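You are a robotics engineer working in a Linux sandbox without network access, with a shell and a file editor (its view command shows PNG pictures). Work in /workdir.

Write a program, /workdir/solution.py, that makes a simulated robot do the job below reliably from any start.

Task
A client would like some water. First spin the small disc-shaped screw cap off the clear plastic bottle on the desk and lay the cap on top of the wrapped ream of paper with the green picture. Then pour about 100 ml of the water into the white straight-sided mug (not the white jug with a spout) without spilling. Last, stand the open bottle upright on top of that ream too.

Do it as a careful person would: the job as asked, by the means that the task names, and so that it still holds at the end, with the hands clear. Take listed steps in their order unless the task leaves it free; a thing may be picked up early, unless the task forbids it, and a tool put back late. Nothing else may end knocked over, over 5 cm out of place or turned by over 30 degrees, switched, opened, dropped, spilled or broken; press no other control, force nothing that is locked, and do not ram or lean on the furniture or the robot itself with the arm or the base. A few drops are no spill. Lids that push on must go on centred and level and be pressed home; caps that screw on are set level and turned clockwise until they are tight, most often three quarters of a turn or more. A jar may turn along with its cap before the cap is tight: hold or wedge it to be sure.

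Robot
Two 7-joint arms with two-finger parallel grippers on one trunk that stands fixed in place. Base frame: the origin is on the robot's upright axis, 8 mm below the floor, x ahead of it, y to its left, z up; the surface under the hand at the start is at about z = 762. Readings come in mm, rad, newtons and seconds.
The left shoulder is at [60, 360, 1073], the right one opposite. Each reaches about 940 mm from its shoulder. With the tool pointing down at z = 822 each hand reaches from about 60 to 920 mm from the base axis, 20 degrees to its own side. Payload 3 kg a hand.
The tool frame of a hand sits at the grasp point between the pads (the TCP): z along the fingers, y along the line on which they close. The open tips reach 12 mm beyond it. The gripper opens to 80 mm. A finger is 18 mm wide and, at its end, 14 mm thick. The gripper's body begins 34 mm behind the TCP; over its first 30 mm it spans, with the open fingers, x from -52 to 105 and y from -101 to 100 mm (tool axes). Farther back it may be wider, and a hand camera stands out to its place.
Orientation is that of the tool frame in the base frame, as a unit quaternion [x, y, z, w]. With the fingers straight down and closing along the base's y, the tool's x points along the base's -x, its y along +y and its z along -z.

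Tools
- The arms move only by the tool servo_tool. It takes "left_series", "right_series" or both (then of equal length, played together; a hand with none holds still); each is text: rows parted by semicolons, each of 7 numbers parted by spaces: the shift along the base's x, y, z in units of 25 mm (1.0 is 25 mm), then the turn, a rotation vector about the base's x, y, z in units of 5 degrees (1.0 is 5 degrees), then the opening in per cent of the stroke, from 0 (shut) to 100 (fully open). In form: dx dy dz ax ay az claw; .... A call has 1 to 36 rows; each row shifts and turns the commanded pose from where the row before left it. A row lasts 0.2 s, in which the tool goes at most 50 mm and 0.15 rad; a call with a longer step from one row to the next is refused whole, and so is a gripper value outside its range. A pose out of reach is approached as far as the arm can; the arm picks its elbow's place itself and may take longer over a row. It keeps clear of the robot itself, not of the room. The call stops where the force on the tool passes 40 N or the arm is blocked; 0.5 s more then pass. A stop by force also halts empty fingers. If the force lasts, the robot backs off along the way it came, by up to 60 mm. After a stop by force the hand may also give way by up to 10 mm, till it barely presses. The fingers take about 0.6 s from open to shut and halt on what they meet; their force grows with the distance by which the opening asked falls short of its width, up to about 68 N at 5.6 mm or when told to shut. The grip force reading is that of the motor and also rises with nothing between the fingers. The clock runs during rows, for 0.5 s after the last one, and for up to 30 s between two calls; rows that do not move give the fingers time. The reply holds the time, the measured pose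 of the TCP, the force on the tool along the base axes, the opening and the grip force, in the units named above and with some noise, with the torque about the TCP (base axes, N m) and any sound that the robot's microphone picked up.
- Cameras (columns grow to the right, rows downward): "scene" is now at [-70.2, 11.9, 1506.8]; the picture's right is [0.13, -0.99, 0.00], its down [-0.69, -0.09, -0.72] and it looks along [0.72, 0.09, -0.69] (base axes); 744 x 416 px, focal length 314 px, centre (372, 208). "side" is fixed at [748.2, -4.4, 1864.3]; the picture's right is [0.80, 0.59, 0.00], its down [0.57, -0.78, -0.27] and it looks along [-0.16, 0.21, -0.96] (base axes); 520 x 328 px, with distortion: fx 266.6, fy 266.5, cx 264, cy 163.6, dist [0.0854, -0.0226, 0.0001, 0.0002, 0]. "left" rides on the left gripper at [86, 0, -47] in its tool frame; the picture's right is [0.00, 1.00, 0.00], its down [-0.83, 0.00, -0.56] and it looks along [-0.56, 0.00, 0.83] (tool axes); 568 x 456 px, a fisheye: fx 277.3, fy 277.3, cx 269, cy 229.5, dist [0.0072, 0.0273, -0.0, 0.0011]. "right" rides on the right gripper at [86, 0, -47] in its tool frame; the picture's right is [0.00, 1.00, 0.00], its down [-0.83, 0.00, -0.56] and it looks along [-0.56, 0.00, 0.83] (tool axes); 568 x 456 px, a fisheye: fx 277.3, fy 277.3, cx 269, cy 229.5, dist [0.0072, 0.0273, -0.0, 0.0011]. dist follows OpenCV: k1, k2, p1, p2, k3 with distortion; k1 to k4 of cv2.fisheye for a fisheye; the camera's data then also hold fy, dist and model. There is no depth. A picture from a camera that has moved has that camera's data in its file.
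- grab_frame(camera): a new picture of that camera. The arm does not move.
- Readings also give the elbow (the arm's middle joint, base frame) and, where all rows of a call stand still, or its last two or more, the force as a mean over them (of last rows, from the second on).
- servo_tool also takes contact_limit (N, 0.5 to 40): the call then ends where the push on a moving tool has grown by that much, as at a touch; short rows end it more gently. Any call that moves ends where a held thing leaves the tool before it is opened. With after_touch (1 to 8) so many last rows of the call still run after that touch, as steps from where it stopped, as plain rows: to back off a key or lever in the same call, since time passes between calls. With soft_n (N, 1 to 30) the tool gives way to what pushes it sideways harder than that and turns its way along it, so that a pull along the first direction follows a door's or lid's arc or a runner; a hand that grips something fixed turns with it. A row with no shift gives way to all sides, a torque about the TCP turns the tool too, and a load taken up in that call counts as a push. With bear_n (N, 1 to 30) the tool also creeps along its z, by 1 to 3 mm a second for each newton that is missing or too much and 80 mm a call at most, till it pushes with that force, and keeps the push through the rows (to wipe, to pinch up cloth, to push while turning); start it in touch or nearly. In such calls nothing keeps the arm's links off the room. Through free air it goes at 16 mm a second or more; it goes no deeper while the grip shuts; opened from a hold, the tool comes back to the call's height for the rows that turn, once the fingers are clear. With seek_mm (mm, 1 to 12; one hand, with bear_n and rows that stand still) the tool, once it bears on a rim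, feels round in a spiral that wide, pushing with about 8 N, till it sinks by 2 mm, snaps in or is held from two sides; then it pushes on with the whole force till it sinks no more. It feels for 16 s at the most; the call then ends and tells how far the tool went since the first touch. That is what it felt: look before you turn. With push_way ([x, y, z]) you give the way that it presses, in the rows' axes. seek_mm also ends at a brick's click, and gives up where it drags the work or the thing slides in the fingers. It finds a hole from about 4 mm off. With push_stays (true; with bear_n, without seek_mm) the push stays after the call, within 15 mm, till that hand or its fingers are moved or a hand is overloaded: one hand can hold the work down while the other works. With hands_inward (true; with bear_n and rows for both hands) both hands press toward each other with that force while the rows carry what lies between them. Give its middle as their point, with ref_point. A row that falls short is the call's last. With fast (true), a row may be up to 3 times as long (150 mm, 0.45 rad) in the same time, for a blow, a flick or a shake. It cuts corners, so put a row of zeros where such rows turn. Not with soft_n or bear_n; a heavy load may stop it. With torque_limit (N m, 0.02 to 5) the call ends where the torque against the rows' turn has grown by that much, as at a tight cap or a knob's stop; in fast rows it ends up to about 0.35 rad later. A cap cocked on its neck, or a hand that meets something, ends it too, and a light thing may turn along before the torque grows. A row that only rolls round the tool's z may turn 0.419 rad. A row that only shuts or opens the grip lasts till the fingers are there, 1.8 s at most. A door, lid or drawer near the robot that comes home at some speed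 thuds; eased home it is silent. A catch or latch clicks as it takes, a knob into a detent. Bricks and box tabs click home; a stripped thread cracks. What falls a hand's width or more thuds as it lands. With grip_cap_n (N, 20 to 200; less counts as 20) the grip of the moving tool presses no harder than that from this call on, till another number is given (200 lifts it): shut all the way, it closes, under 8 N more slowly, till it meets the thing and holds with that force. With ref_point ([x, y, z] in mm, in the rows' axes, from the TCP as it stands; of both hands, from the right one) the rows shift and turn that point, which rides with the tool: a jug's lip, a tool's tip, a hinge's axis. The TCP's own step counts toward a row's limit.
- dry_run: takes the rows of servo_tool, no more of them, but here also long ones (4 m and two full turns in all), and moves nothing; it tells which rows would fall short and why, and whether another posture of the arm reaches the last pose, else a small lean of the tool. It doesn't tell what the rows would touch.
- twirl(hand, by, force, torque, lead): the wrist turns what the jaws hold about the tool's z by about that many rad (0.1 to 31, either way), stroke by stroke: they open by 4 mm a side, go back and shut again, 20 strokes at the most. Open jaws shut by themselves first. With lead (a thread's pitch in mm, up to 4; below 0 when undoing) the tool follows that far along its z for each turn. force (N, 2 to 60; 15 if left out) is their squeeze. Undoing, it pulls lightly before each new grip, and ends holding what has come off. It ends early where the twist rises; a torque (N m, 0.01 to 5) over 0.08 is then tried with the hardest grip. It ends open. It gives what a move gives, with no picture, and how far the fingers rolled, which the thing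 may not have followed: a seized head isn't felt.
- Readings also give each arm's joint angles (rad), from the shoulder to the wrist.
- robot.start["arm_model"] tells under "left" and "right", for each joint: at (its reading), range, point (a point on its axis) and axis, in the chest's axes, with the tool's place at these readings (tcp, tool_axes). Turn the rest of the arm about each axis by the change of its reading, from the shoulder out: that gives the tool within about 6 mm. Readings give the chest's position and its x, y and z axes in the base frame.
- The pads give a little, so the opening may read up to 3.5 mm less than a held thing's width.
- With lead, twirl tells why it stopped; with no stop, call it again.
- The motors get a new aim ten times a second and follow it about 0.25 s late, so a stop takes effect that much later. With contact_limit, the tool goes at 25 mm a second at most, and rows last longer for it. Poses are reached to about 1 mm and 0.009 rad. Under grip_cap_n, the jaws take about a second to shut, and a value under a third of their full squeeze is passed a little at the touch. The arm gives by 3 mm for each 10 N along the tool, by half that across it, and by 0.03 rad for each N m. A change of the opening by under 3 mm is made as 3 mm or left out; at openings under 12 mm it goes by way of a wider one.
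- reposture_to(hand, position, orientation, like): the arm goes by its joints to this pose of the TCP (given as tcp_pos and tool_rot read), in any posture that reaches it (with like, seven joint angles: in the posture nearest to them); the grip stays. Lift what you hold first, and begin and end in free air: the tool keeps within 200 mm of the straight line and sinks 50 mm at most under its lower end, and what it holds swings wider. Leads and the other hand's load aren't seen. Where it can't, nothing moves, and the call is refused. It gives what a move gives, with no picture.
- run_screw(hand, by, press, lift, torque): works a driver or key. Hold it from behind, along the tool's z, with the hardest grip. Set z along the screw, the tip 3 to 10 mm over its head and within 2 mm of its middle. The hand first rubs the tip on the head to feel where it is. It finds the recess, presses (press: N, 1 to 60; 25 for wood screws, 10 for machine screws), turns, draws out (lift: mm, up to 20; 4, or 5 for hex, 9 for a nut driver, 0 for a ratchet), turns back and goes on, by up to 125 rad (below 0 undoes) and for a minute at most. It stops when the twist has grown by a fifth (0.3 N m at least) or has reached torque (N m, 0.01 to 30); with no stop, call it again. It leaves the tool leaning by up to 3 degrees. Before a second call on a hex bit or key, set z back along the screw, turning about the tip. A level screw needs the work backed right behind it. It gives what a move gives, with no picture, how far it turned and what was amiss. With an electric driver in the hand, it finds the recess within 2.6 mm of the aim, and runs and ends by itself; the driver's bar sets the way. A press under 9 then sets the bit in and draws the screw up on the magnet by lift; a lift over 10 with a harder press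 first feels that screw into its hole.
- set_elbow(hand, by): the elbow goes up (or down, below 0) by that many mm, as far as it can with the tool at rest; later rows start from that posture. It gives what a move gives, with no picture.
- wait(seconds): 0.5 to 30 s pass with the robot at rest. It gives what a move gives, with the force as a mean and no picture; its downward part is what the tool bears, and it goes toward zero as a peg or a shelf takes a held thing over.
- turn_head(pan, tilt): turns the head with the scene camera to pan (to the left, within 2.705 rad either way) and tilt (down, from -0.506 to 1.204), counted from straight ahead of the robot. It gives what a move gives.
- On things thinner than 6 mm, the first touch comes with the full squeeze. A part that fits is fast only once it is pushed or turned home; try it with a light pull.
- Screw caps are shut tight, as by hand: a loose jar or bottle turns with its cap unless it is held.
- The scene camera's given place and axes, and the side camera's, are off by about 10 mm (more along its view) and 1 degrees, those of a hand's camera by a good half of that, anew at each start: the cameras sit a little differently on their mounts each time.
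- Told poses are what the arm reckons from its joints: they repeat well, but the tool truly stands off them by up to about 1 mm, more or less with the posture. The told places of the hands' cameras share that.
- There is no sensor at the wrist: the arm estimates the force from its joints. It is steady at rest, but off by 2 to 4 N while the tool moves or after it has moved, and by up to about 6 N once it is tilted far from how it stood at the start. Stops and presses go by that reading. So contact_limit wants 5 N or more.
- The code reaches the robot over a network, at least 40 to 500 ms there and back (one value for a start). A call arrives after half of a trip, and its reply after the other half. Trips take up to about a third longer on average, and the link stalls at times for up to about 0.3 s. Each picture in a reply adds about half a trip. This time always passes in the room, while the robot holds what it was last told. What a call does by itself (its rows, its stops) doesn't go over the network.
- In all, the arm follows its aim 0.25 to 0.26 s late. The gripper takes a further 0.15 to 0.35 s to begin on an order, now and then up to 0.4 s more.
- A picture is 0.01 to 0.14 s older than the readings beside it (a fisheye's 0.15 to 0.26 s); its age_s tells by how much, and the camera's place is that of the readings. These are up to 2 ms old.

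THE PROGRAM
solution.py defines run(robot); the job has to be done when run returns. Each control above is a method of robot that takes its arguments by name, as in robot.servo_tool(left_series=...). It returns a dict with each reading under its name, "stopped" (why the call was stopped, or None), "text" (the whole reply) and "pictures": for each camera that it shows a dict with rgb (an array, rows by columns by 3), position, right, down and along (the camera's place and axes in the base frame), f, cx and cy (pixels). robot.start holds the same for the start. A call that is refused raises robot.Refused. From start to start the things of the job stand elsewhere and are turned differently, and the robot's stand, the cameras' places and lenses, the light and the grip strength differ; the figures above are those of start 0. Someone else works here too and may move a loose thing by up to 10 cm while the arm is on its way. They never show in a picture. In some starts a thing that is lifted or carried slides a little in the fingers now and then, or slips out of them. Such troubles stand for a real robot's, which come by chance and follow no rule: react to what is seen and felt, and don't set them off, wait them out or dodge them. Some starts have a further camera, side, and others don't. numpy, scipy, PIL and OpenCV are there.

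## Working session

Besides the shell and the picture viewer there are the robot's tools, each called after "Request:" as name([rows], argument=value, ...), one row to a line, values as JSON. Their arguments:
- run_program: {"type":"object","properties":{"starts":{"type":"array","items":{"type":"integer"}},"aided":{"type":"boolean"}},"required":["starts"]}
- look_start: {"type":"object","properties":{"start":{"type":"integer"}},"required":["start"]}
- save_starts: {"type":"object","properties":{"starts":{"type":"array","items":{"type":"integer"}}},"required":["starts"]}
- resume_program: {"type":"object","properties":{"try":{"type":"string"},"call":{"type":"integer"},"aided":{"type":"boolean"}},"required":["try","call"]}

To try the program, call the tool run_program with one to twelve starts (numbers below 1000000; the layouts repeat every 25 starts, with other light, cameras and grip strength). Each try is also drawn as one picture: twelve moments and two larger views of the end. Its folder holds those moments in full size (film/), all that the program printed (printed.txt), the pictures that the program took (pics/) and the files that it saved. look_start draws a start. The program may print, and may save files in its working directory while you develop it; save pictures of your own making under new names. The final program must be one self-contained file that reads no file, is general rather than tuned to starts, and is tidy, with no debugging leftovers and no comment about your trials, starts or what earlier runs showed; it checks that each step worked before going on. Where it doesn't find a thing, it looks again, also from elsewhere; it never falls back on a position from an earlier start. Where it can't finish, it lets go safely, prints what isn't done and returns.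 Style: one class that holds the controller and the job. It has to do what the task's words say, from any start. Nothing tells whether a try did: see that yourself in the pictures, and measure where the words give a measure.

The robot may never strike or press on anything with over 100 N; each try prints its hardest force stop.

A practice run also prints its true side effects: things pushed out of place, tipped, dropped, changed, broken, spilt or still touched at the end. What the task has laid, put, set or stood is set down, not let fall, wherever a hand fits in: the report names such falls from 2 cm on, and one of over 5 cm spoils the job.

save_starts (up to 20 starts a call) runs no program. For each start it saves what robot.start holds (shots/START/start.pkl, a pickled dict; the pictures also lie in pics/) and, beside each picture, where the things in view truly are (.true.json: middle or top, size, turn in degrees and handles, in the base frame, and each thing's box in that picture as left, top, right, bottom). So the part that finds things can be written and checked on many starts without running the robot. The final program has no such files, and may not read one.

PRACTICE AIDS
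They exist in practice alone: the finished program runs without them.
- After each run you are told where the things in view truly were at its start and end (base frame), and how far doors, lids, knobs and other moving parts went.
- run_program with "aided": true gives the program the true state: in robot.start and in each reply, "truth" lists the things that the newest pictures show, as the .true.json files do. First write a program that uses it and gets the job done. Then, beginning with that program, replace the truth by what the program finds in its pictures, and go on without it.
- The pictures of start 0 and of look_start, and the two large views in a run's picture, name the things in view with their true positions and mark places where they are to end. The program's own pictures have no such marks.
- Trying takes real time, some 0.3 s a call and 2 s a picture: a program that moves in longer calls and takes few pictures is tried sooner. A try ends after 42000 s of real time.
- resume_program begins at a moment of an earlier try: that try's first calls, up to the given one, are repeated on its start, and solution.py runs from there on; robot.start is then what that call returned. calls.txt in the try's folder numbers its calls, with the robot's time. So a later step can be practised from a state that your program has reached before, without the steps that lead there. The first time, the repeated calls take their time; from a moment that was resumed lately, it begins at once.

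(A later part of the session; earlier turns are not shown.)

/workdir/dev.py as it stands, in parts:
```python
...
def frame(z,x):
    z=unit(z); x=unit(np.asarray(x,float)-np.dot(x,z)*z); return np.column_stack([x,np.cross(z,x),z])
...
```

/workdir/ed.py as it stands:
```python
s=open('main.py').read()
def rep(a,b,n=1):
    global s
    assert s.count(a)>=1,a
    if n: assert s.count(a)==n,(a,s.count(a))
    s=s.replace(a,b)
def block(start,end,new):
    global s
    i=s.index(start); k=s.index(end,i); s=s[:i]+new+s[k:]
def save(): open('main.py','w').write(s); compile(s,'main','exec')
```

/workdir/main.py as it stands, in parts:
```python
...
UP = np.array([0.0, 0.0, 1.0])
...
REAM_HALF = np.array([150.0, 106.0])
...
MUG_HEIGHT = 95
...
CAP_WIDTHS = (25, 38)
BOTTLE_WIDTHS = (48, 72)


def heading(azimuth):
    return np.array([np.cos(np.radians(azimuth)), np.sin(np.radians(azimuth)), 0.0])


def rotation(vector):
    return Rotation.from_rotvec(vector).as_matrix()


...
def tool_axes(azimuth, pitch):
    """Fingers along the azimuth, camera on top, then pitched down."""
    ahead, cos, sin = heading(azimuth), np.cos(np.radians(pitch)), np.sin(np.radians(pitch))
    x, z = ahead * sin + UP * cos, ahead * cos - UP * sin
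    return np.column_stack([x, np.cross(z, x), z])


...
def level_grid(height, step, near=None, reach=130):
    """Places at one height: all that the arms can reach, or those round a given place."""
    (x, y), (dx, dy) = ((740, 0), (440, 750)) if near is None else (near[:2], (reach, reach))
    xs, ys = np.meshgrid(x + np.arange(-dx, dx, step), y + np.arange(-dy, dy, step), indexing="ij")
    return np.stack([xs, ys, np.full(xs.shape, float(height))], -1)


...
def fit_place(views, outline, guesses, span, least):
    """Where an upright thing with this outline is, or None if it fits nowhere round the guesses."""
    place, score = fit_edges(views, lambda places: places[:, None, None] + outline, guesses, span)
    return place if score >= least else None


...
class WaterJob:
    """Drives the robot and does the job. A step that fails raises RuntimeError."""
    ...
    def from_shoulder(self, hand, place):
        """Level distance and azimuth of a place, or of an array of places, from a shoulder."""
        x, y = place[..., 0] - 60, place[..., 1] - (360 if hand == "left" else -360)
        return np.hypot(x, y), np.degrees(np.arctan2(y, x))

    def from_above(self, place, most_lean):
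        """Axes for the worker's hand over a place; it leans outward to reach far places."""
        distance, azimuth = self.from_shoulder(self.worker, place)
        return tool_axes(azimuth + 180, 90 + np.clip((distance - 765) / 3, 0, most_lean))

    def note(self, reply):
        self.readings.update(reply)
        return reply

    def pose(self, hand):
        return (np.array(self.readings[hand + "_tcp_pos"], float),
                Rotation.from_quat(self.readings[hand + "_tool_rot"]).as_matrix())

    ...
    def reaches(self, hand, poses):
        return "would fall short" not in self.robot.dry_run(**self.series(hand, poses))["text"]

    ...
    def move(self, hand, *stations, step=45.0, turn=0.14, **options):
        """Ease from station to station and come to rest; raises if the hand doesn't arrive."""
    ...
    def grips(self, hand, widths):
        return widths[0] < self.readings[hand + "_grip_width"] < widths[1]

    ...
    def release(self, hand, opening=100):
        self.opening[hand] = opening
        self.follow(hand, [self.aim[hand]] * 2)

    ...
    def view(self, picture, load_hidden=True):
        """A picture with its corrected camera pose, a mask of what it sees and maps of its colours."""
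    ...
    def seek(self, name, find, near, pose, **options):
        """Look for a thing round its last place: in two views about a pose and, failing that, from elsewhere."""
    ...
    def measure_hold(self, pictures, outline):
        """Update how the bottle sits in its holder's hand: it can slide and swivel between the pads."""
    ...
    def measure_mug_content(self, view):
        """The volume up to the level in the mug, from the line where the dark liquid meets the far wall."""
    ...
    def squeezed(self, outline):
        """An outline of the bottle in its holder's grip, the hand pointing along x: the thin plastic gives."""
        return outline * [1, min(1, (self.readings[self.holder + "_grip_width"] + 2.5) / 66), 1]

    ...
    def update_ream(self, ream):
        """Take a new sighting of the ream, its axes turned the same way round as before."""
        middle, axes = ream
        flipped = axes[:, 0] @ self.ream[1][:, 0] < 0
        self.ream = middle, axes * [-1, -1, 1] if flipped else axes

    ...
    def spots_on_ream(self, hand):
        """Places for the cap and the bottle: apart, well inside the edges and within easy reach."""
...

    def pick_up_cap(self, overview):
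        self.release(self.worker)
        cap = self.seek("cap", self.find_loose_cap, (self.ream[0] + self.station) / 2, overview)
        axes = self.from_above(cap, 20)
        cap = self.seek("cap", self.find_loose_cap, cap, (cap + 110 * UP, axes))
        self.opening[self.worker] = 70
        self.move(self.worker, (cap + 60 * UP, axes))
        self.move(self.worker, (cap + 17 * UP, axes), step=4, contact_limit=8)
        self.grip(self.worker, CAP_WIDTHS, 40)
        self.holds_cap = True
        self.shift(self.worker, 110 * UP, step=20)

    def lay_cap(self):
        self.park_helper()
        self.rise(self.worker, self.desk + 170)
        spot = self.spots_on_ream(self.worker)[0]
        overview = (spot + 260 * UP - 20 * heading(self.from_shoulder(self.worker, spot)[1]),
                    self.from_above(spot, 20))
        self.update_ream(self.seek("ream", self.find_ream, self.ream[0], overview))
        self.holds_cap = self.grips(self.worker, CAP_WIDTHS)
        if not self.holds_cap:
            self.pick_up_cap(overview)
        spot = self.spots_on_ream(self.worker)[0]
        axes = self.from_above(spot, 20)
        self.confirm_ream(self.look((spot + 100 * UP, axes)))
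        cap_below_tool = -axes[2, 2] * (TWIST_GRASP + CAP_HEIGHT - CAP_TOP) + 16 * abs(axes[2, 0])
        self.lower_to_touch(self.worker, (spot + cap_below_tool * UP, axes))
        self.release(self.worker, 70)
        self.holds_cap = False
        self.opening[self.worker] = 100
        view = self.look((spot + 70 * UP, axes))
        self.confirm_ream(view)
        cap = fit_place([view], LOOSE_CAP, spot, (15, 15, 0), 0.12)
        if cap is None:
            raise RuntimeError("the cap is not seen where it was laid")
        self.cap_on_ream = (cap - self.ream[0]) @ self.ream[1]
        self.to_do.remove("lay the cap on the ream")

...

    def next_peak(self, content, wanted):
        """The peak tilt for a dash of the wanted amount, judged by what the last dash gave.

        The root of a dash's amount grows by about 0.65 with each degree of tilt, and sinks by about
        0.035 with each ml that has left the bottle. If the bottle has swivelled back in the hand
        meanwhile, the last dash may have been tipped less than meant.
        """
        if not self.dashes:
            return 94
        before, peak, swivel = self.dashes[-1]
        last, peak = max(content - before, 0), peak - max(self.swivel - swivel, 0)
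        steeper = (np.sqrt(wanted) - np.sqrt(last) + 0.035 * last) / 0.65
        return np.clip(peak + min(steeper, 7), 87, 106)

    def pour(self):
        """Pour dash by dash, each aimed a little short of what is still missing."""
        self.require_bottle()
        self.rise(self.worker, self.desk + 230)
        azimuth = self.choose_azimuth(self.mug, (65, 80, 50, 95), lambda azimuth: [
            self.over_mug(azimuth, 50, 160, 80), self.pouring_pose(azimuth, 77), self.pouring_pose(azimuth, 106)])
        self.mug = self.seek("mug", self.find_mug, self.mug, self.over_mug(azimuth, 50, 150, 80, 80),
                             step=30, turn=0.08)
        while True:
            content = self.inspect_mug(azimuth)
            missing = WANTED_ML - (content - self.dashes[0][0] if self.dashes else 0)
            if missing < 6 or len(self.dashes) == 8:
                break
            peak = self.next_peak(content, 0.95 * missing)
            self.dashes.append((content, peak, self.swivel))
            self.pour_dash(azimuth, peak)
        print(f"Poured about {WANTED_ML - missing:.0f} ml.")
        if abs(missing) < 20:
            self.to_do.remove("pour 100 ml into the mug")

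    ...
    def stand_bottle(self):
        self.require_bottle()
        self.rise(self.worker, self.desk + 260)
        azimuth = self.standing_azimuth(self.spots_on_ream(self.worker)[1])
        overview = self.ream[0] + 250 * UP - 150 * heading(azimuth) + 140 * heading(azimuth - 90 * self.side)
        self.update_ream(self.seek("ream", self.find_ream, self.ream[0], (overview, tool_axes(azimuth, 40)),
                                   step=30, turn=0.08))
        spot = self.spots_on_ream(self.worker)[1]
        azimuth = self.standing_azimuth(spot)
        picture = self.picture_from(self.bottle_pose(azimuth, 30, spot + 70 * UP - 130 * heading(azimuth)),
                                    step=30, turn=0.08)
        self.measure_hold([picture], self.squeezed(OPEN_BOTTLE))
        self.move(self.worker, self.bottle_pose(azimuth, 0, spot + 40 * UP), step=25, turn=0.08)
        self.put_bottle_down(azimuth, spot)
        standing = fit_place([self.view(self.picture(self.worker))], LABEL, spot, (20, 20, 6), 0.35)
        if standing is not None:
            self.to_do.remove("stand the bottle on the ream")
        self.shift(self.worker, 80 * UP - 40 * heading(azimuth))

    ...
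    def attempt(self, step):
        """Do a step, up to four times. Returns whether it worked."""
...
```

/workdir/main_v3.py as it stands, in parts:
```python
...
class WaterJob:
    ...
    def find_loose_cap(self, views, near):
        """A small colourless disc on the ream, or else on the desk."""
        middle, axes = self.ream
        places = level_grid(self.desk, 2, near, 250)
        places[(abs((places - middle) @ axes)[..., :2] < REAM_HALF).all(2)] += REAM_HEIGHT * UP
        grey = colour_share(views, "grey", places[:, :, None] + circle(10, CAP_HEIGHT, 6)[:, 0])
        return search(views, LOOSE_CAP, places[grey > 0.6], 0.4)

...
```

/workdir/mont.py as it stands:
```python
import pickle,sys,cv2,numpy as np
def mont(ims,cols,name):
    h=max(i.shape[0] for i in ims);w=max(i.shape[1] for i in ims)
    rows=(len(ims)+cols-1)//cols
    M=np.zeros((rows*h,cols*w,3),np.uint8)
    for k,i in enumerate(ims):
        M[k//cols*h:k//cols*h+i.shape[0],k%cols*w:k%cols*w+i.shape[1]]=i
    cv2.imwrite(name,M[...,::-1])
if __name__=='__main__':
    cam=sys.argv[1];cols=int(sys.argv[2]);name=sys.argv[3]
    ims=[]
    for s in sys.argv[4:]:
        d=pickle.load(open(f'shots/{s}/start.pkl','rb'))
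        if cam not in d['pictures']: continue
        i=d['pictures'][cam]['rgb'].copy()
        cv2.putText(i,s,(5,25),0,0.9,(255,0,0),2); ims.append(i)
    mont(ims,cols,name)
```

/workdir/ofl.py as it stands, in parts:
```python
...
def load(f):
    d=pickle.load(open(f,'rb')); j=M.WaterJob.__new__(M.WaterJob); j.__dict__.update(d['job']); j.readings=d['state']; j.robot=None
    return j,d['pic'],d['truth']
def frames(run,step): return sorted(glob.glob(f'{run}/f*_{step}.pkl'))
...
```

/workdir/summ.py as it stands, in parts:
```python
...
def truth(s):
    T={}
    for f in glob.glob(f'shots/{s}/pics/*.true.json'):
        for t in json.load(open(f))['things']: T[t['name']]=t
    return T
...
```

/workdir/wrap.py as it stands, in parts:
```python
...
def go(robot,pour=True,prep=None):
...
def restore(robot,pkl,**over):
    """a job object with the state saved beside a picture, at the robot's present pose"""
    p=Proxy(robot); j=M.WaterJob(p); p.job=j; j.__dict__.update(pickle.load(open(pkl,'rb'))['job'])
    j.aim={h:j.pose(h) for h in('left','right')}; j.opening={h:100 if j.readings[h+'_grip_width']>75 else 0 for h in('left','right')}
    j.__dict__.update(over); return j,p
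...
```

```bash
cd /workdir && cp main_v3.py main.py && python3 - <<'E'
from ed import *
rep("places = level_grid(self.desk, 2, near, 250)","places = level_grid(self.desk, 2, near, 270)")
block("    def pick_up_cap(self","        self.opening[self.worker] = 70",'''    def clear_axes(self, position):
        """Axes for the worker's hand low over the desk that keep it farthest off the mug and the ream."""
        def crowding(axes):
            points = position + HAND_UNDERSIDE @ axes.T
            at_mug, at_ream = points - self.mug, (points - self.ream[0]) @ self.ream[1]
            off_mug = np.maximum(np.hypot(at_mug[:, 0], at_mug[:, 1]) - 40, at_mug[:, 2] - MUG_HEIGHT)
            off_ream = np.maximum((abs(at_ream[:, :2]) - REAM_HALF).max(1), at_ream[:, 2])
            return -min(off_mug.min(), 45) - 3 * min(off_ream.min(), 10) + 40 * abs(axes[2, 0])

        inward = self.from_shoulder(self.worker, position)[1] + 180
        choices = [tool_axes(inward + turn, pitch)
                   for turn in sorted(range(-150, 151, 15), key=abs) for pitch in (90, 100, 110)]
        for axes in sorted(choices, key=crowding):
            if self.reaches(self.worker, [(position + 100 * UP, axes), (position, axes)]):
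                return axes
        raise RuntimeError("the place is out of reach")

    def pick_up_cap(self):
        """Pick up the cap that was lost on its way from the station to the ream."""
        self.release(self.worker)
        midway = (self.ream[0] + self.station) / 2
        cap = self.seek("cap", self.find_loose_cap, midway, self.overview(midway, 200, 130))
        axes = self.clear_axes(cap + 17 * UP)
        cap = self.seek("cap", self.find_loose_cap, cap, (cap + 110 * UP, axes))
''')
rep('''        self.move(self.worker, (cap + 60 * UP, axes))
''','''        self.move(self.worker, (cap + 85 * UP, axes))
''')
block("        spot = self.spots_on_ream(self.worker)[0]\n        overview","        spot = self.spots_on_ream(self.worker)[0]\n        axes = self.from_above(spot, 20)\n        self.confirm",'''        overview = self.overview(self.spots_on_ream(self.worker)[0], 260, 20)
        self.update_ream(self.seek("ream", self.find_ream, self.ream[0], overview))
        self.holds_cap = self.grips(self.worker, CAP_WIDTHS)
        if not self.holds_cap:
            self.pick_up_cap()
''')
rep('''    def note(self, reply):''','''    def overview(self, place, height, back):
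        """A pose from which the worker looks down on a place: over it, and some way toward the shoulder."""
        azimuth = self.from_shoulder(self.worker, place)[1]
        return place + height * UP - back * heading(azimuth), self.from_above(place, 20)

    def note(self, reply):''')
rep('''BOTTLE_WIDTHS = (48, 72)
''','''BOTTLE_WIDTHS = (48, 72)

# Points of the gripper's body and of its open fingertips, in the tool frame.
HAND_UNDERSIDE = np.array([[x, y, -34] for x in range(-50, 111, 20) for y in range(-100, 101, 20)]
                          + [[0, -42, 12], [0, 42, 12]])
''')
rep('''        overview = self.ream[0] + 250 * UP - 150 * heading(azimuth) + 140 * heading(azimuth - 90 * self.side)
        self.update_ream(self.seek("ream", self.find_ream, self.ream[0], (overview, tool''','''        beside = self.ream[0] + 250 * UP - 150 * heading(azimuth) + 140 * heading(azimuth - 90 * self.side)
        self.update_ream(self.seek("ream", self.find_ream, self.ream[0], (beside, tool''')
save()
E
cat > solution.py <<'E'
import sys; sys.path.insert(0,'/workdir')
import wrap
def run(robot): wrap.go(robot,pour=True)
E
```

```text
(no output)
```

Request:
run_program(starts=[203], aided=true)

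```text
start 203: the program ran to its end; ended at 271 s after 116 calls; force stops 0; side effects: none; picture: runs/030_start203/film.png
truly, at the start (base frame, mm): water bottle middle [771.0, 196.0, 852.0], turned -58.0 degrees; paper ream middle [733.0, -105.0, 779.0], turned 179.0 degrees; mug middle [646.0, 229.0, 801.0], turned -68.0 degrees; computer monitor power key middle [459.0, 611.0, 903.0], slid to -0.0 (shut 0.0, open 2.0); lid middle [771.0, 196.0, 949.0], turned -58.0 degrees; computer monitor middle [722.0, 717.0, 1034.0], turned 26.0 degrees; paper slip middle [749.0, -316.0, 754.0], its own corners [[723.0, -279.0, 754.0], [725.0, -354.0, 754.0], [775.0, -353.0, 754.0], [773.0, -278.0, 754.0]], 100% lying open; milk jug middle [941.0, -60.0, 803.0], turned 91.0 degrees
truly, at the end (base frame, mm): water bottle middle [712.0, -84.0, 904.0], turned -44.0 degrees; paper ream middle [733.0, -105.0, 779.0], turned 179.0 degrees; mug middle [646.0, 229.0, 801.0], turned -68.0 degrees; paper napkin middle [550.0, -407.0, 755.0], its own corners [[460.0, -331.0, 748.0], [445.0, -457.0, 750.0], [643.0, -478.0, 754.0], [657.0, -364.0, 756.0]], 97% lying open; lid middle [643.0, -129.0, 811.0], turned -90.0 degrees; milk jug middle [941.0, -60.0, 803.0], turned 91.0 degrees; paper slip middle [749.0, -316.0, 754.0], its own corners [[723.0, -279.0, 754.0], [725.0, -354.0, 754.0], [775.0, -353.0, 754.0], [773.0, -278.0, 754.0]], 100% lying open; pen middle [743.0, -564.0, 759.0], turned -95.0 degrees; notary seal press lever middle [1131.0, 19.0, 1004.0], turned to -0.0 degrees (shut 0.0, open 52.0)
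truly, parts that move: computer monitor power key slides from 0 (shut) to 2 (open) mm: -0 at the start, -0 to -0 on the way, -0 at the end; fee adding machine one key slides from 0 (shut) to 2 (open) mm: -0 at the start, -0 to -0 on the way, -0 at the end; fee adding machine two key slides from 0 (shut) to 2 (open) mm: -0 at the start, -0 to -0 on the way, -0 at the end; fee adding machine four key slides from 0 (shut) to 2 (open) mm: -0 at the start, -0 to -0 on the way, -0 at the end; fee adding machine three key slides from 0 (shut) to 2 (open) mm: -0 at the start, -0 to -0 on the way, -0 at the end; fee adding machine five key slides from 0 (shut) to 2 (open) mm: -0 at the start, -0 to -0 on the way, -0 at the end; fee adding machine six key slides from 0 (shut) to 2 (open) mm: -0 at the start, -0 to -0 on the way, -0 at the end; fee adding machine seven key slides from 0 (shut) to 2 (open) mm: -0 at the start, -0 to -0 on the way, -0 at the end
Poured about 102 ml.
The job is done.
```

```bash
cd /workdir && cat >> wrap.py <<'E'
def loud(j,p):
    fe=M.fit_edges
    def fit(*a):
        x,sc=fe(*a); T=p.truth.get('lid',{}); print('fit',x,round(sc,2),T.get('centre'),T.get('tilt')); return x,sc
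    M.fit_edges=fit
E
cat > solution.py <<'E'
import sys; sys.path.insert(0,'/workdir')
import wrap, main as M, numpy as np
def run(robot):
    j,p=wrap.restore(robot,'/workdir/runs/030_start203/f012_left_laycap.pkl'); wrap.loud(j,p)
    print(j.attempt(j.lay_cap),j.to_do)
E
```

```text
(no output)
```

Request:
resume_program(try="029_start203", call=47, aided=true)

```text
start 203: the program ran to its end; ended at 195 s after 34 calls; force stops 0; side effects: water bottle is still touched; picture: runs/031_start203/film.png
truly, at the start (base frame, mm): water bottle middle [771.0, 196.0, 852.0], turned -58.0 degrees; paper ream middle [733.0, -105.0, 779.0], turned 179.0 degrees; mug middle [646.0, 229.0, 801.0], turned -68.0 degrees; computer monitor power key middle [459.0, 611.0, 903.0], slid to -0.0 (shut 0.0, open 2.0); lid middle [771.0, 196.0, 949.0], turned -58.0 degrees; computer monitor middle [722.0, 717.0, 1034.0], turned 26.0 degrees; paper slip middle [749.0, -316.0, 754.0], its own corners [[723.0, -279.0, 754.0], [725.0, -354.0, 754.0], [775.0, -353.0, 754.0], [773.0, -278.0, 754.0]], 100% lying open; milk jug middle [941.0, -60.0, 803.0], turned 91.0 degrees
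truly, at the end (base frame, mm): water bottle middle [451.0, -328.0, 981.0], turned -69.0 degrees; paper ream middle [733.0, -105.0, 779.0], turned 179.0 degrees; mug middle [646.0, 229.0, 801.0], turned -68.0 degrees; lid middle [640.0, -136.0, 811.0], turned -122.0 degrees; paper napkin middle [550.0, -407.0, 755.0], its own corners [[460.0, -331.0, 748.0], [445.0, -457.0, 750.0], [643.0, -478.0, 754.0], [657.0, -364.0, 756.0]], 97% lying open; paper slip middle [749.0, -316.0, 754.0], its own corners [[723.0, -279.0, 754.0], [725.0, -354.0, 754.0], [775.0, -353.0, 754.0], [773.0, -278.0, 754.0]], 100% lying open; milk jug middle [941.0, -60.0, 803.0], turned 91.0 degrees; pen middle [743.0, -564.0, 759.0], turned -95.0 degrees; ink pad middle [1041.0, -182.0, 760.0], turned 85.0 degrees
truly, parts that move: computer monitor power key slides from 0 (shut) to 2 (open) mm: -0 at the start, -0 to -0 on the way, -0 at the end; fee adding machine one key slides from 0 (shut) to 2 (open) mm: -0 at the start, -0 to -0 on the way, -0 at the end; fee adding machine two key slides from 0 (shut) to 2 (open) mm: -0 at the start, -0 to -0 on the way, -0 at the end; fee adding machine four key slides from 0 (shut) to 2 (open) mm: -0 at the start, -0 to -0 on the way, -0 at the end; fee adding machine three key slides from 0 (shut) to 2 (open) mm: -0 at the start, -0 to -0 on the way, -0 at the end; fee adding machine five key slides from 0 (shut) to 2 (open) mm: -0 at the start, -0 to -0 on the way, -0 at the end; fee adding machine six key slides from 0 (shut) to 2 (open) mm: -0 at the start, -0 to -0 on the way, -0 at the end; fee adding machine seven key slides from 0 (shut) to 2 (open) mm: -0 at the start, -0 to -0 on the way, -0 at the end
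fit [608.35 113.55 756.44] 0.78 [618.0, 65.0, 785.0] 116
fit [608.22 112.43 756.6 ] 0.85 [618.0, 65.0, 785.0] 116
fit [ 639.88 -135.71  805.75] 0.59 [640.0, -136.0, 811.0] 180
True ['pour 100 ml into the mug', 'stand the bottle on the ream']
```

```bash
cd /workdir && cat > replay_pour.py <<'E'
from ofl import *
import json,sys
from scipy.spatial.transform import Rotation as R
j,p,T=load(frames(sys.argv[1],'pour')[2]); pos,ax=j.pose(j.worker)
C=lambda p:np.column_stack([p['right'],p['down'],p['along']])
rel=C(p).T@ax; off=(pos-p['position'])@C(p)
for f in sorted(glob.glob(sys.argv[2]+f'/pics/*_{j.worker}.png'))[-11:-4]:
    q=json.load(open(f[:-3]+'json')); q={**p,**{k:np.array(q[k]) for k in('position','right','down','along')},'rgb':cv2.imread(f)[...,::-1].copy()}
    j.readings[j.worker+'_tcp_pos']=q['position']+C(q)@off; j.readings[j.worker+'_tool_rot']=R.from_matrix(C(q)@rel).as_quat()
    try:
        j.measure_hold([q],j.squeezed(M.OPEN_BOTTLE)); v=j.view(q); j.mug=M.fit_place([v],M.MUG_RIM,j.mug,(12,12,6),0)
        print(f[-12:],j.pose(j.worker)[0],round(j.swivel,1),j.mug,round(j.measure_mug_content(v),1))
    except RuntimeError as e: print(f[-12:],e)
E
python3 replay_pour.py runs/030_start203 runs/029_start203; grep -h "mug_content\|pour_dash" runs/030_start203/log.txt
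```

```text
162_left.png [ 484.5  375.2 1019.8] 1.0 [643.2 249.4 747.6] 111.2
165_left.png [524.5 374.9 959.7] 0.9 [638.1 251.4 754.8] 113.9
167_left.png [580.9 333.3 889.9] 1.0 [638.1 251.1 754.8] 114.6
172_left.png [582.1 333.2 893.4] 1.1 [638.1 250.7 754.8] 165.3
176_left.png [581.8 333.3 893. ] 6.9 [637.9 251.2 755. ] 197.8
181_left.png [581.8 333.4 893.4] 7.0 [638.1 250.7 755. ] 192.9
185_left.png [581.9 332.9 893.4] 7.0 [638.  250.6 754.7] 228.1
   measure_mug_content 116.5
   pour_dash -76.02068047682772 94
   measure_mug_content 168.0
   pour_dash -76.02068047682772 96.02991651101438
   measure_mug_content 209.9
   pour_dash -76.02068047682772 92.16413636930169
   measure_mug_content 218.6
```

```bash
cd /workdir && python3 - <<'E'
import cv2,numpy as np
ims=[cv2.resize(cv2.imread(f'runs/029_start203/pics/{n}_left.png')[0:230,80:300],None,fx=2.6,fy=2.6,interpolation=cv2.INTER_CUBIC) for n in (172,176,181)]
cv2.imwrite('v/a.png',np.hstack(ims))
E
```

```text
(no output)
```

View /workdir/v/a.png

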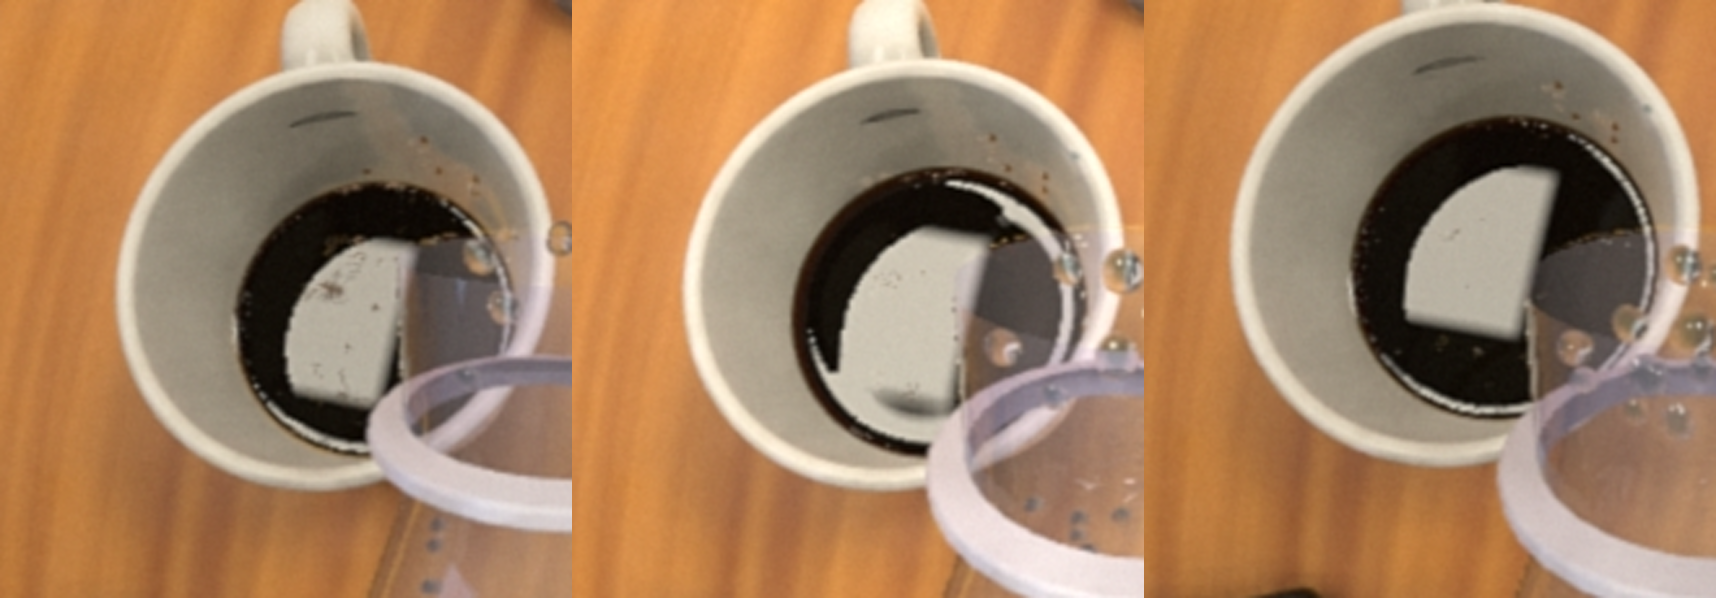

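```bash
cd /workdir && python3 - <<'E'
from ed import *
block("    def next_peak(self","    def pour(self)",'''    def next_peak(self, content, wanted):
        """The peak tilt for a dash of the wanted amount, judged by what the dashes so far gave.

        The root of a dash's amount grows by about 0.65 with each degree of tilt, and sinks by about
        0.035 with each ml that has left the bottle. A small dash tells little, and so does one in
        which the bottle swivelled back in the hand and may have been tipped less than meant.
        """
        if not self.dashes:
            return 94
        contents, peaks, swivels = np.transpose(self.dashes)
        amounts = np.maximum(np.diff([*contents, content]), 0)
        lost_tilts = np.maximum(np.diff([*swivels, self.swivel]), 0)
        guesses = peaks - lost_tilts + (np.sqrt(wanted) - np.sqrt(amounts) + 0.035 * (content - contents)) / 0.65
        variances = 0.2 + 8 / (amounts + 1) + lost_tilts ** 2 / 2
        return np.clip(np.average(guesses, weights=1 / variances), 87, min(peaks.max() + 7, 106))

''')
rep("self.next_peak(content, 0.95 * missing)","self.next_peak(content, missing - 1)")
save()
E
python3 - <<'E'
import main as M, numpy as np
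j=M.WaterJob.__new__(M.WaterJob)
def t(d,c,sw):
    j.dashes=d; j.hold=(0,M.rotation([0,np.radians(sw),0])[:,0]); print(round(j.swivel,1),round(j.next_peak(c,99-(c-d[0][0])),1))
t([(114.6,94,1)],165.3,1.1)
t([(114.6,94,1),(165.3,96.3,1.1)],197.8,6.9)
t([(114.6,94,1),(165.3,96.3,1.1),(197.8,89.6,6.9)],192.9,7)
t([(115.4,94,7.4)],133.5,12.6)
t([(117,94,4)],182.7,7.5)
E
cp main.py solution.py; awk 'length>120' solution.py
```

```text
1.1 96.4
6.9 93.5
7.0 94.2
12.6 97.1
7.5 90.4
```

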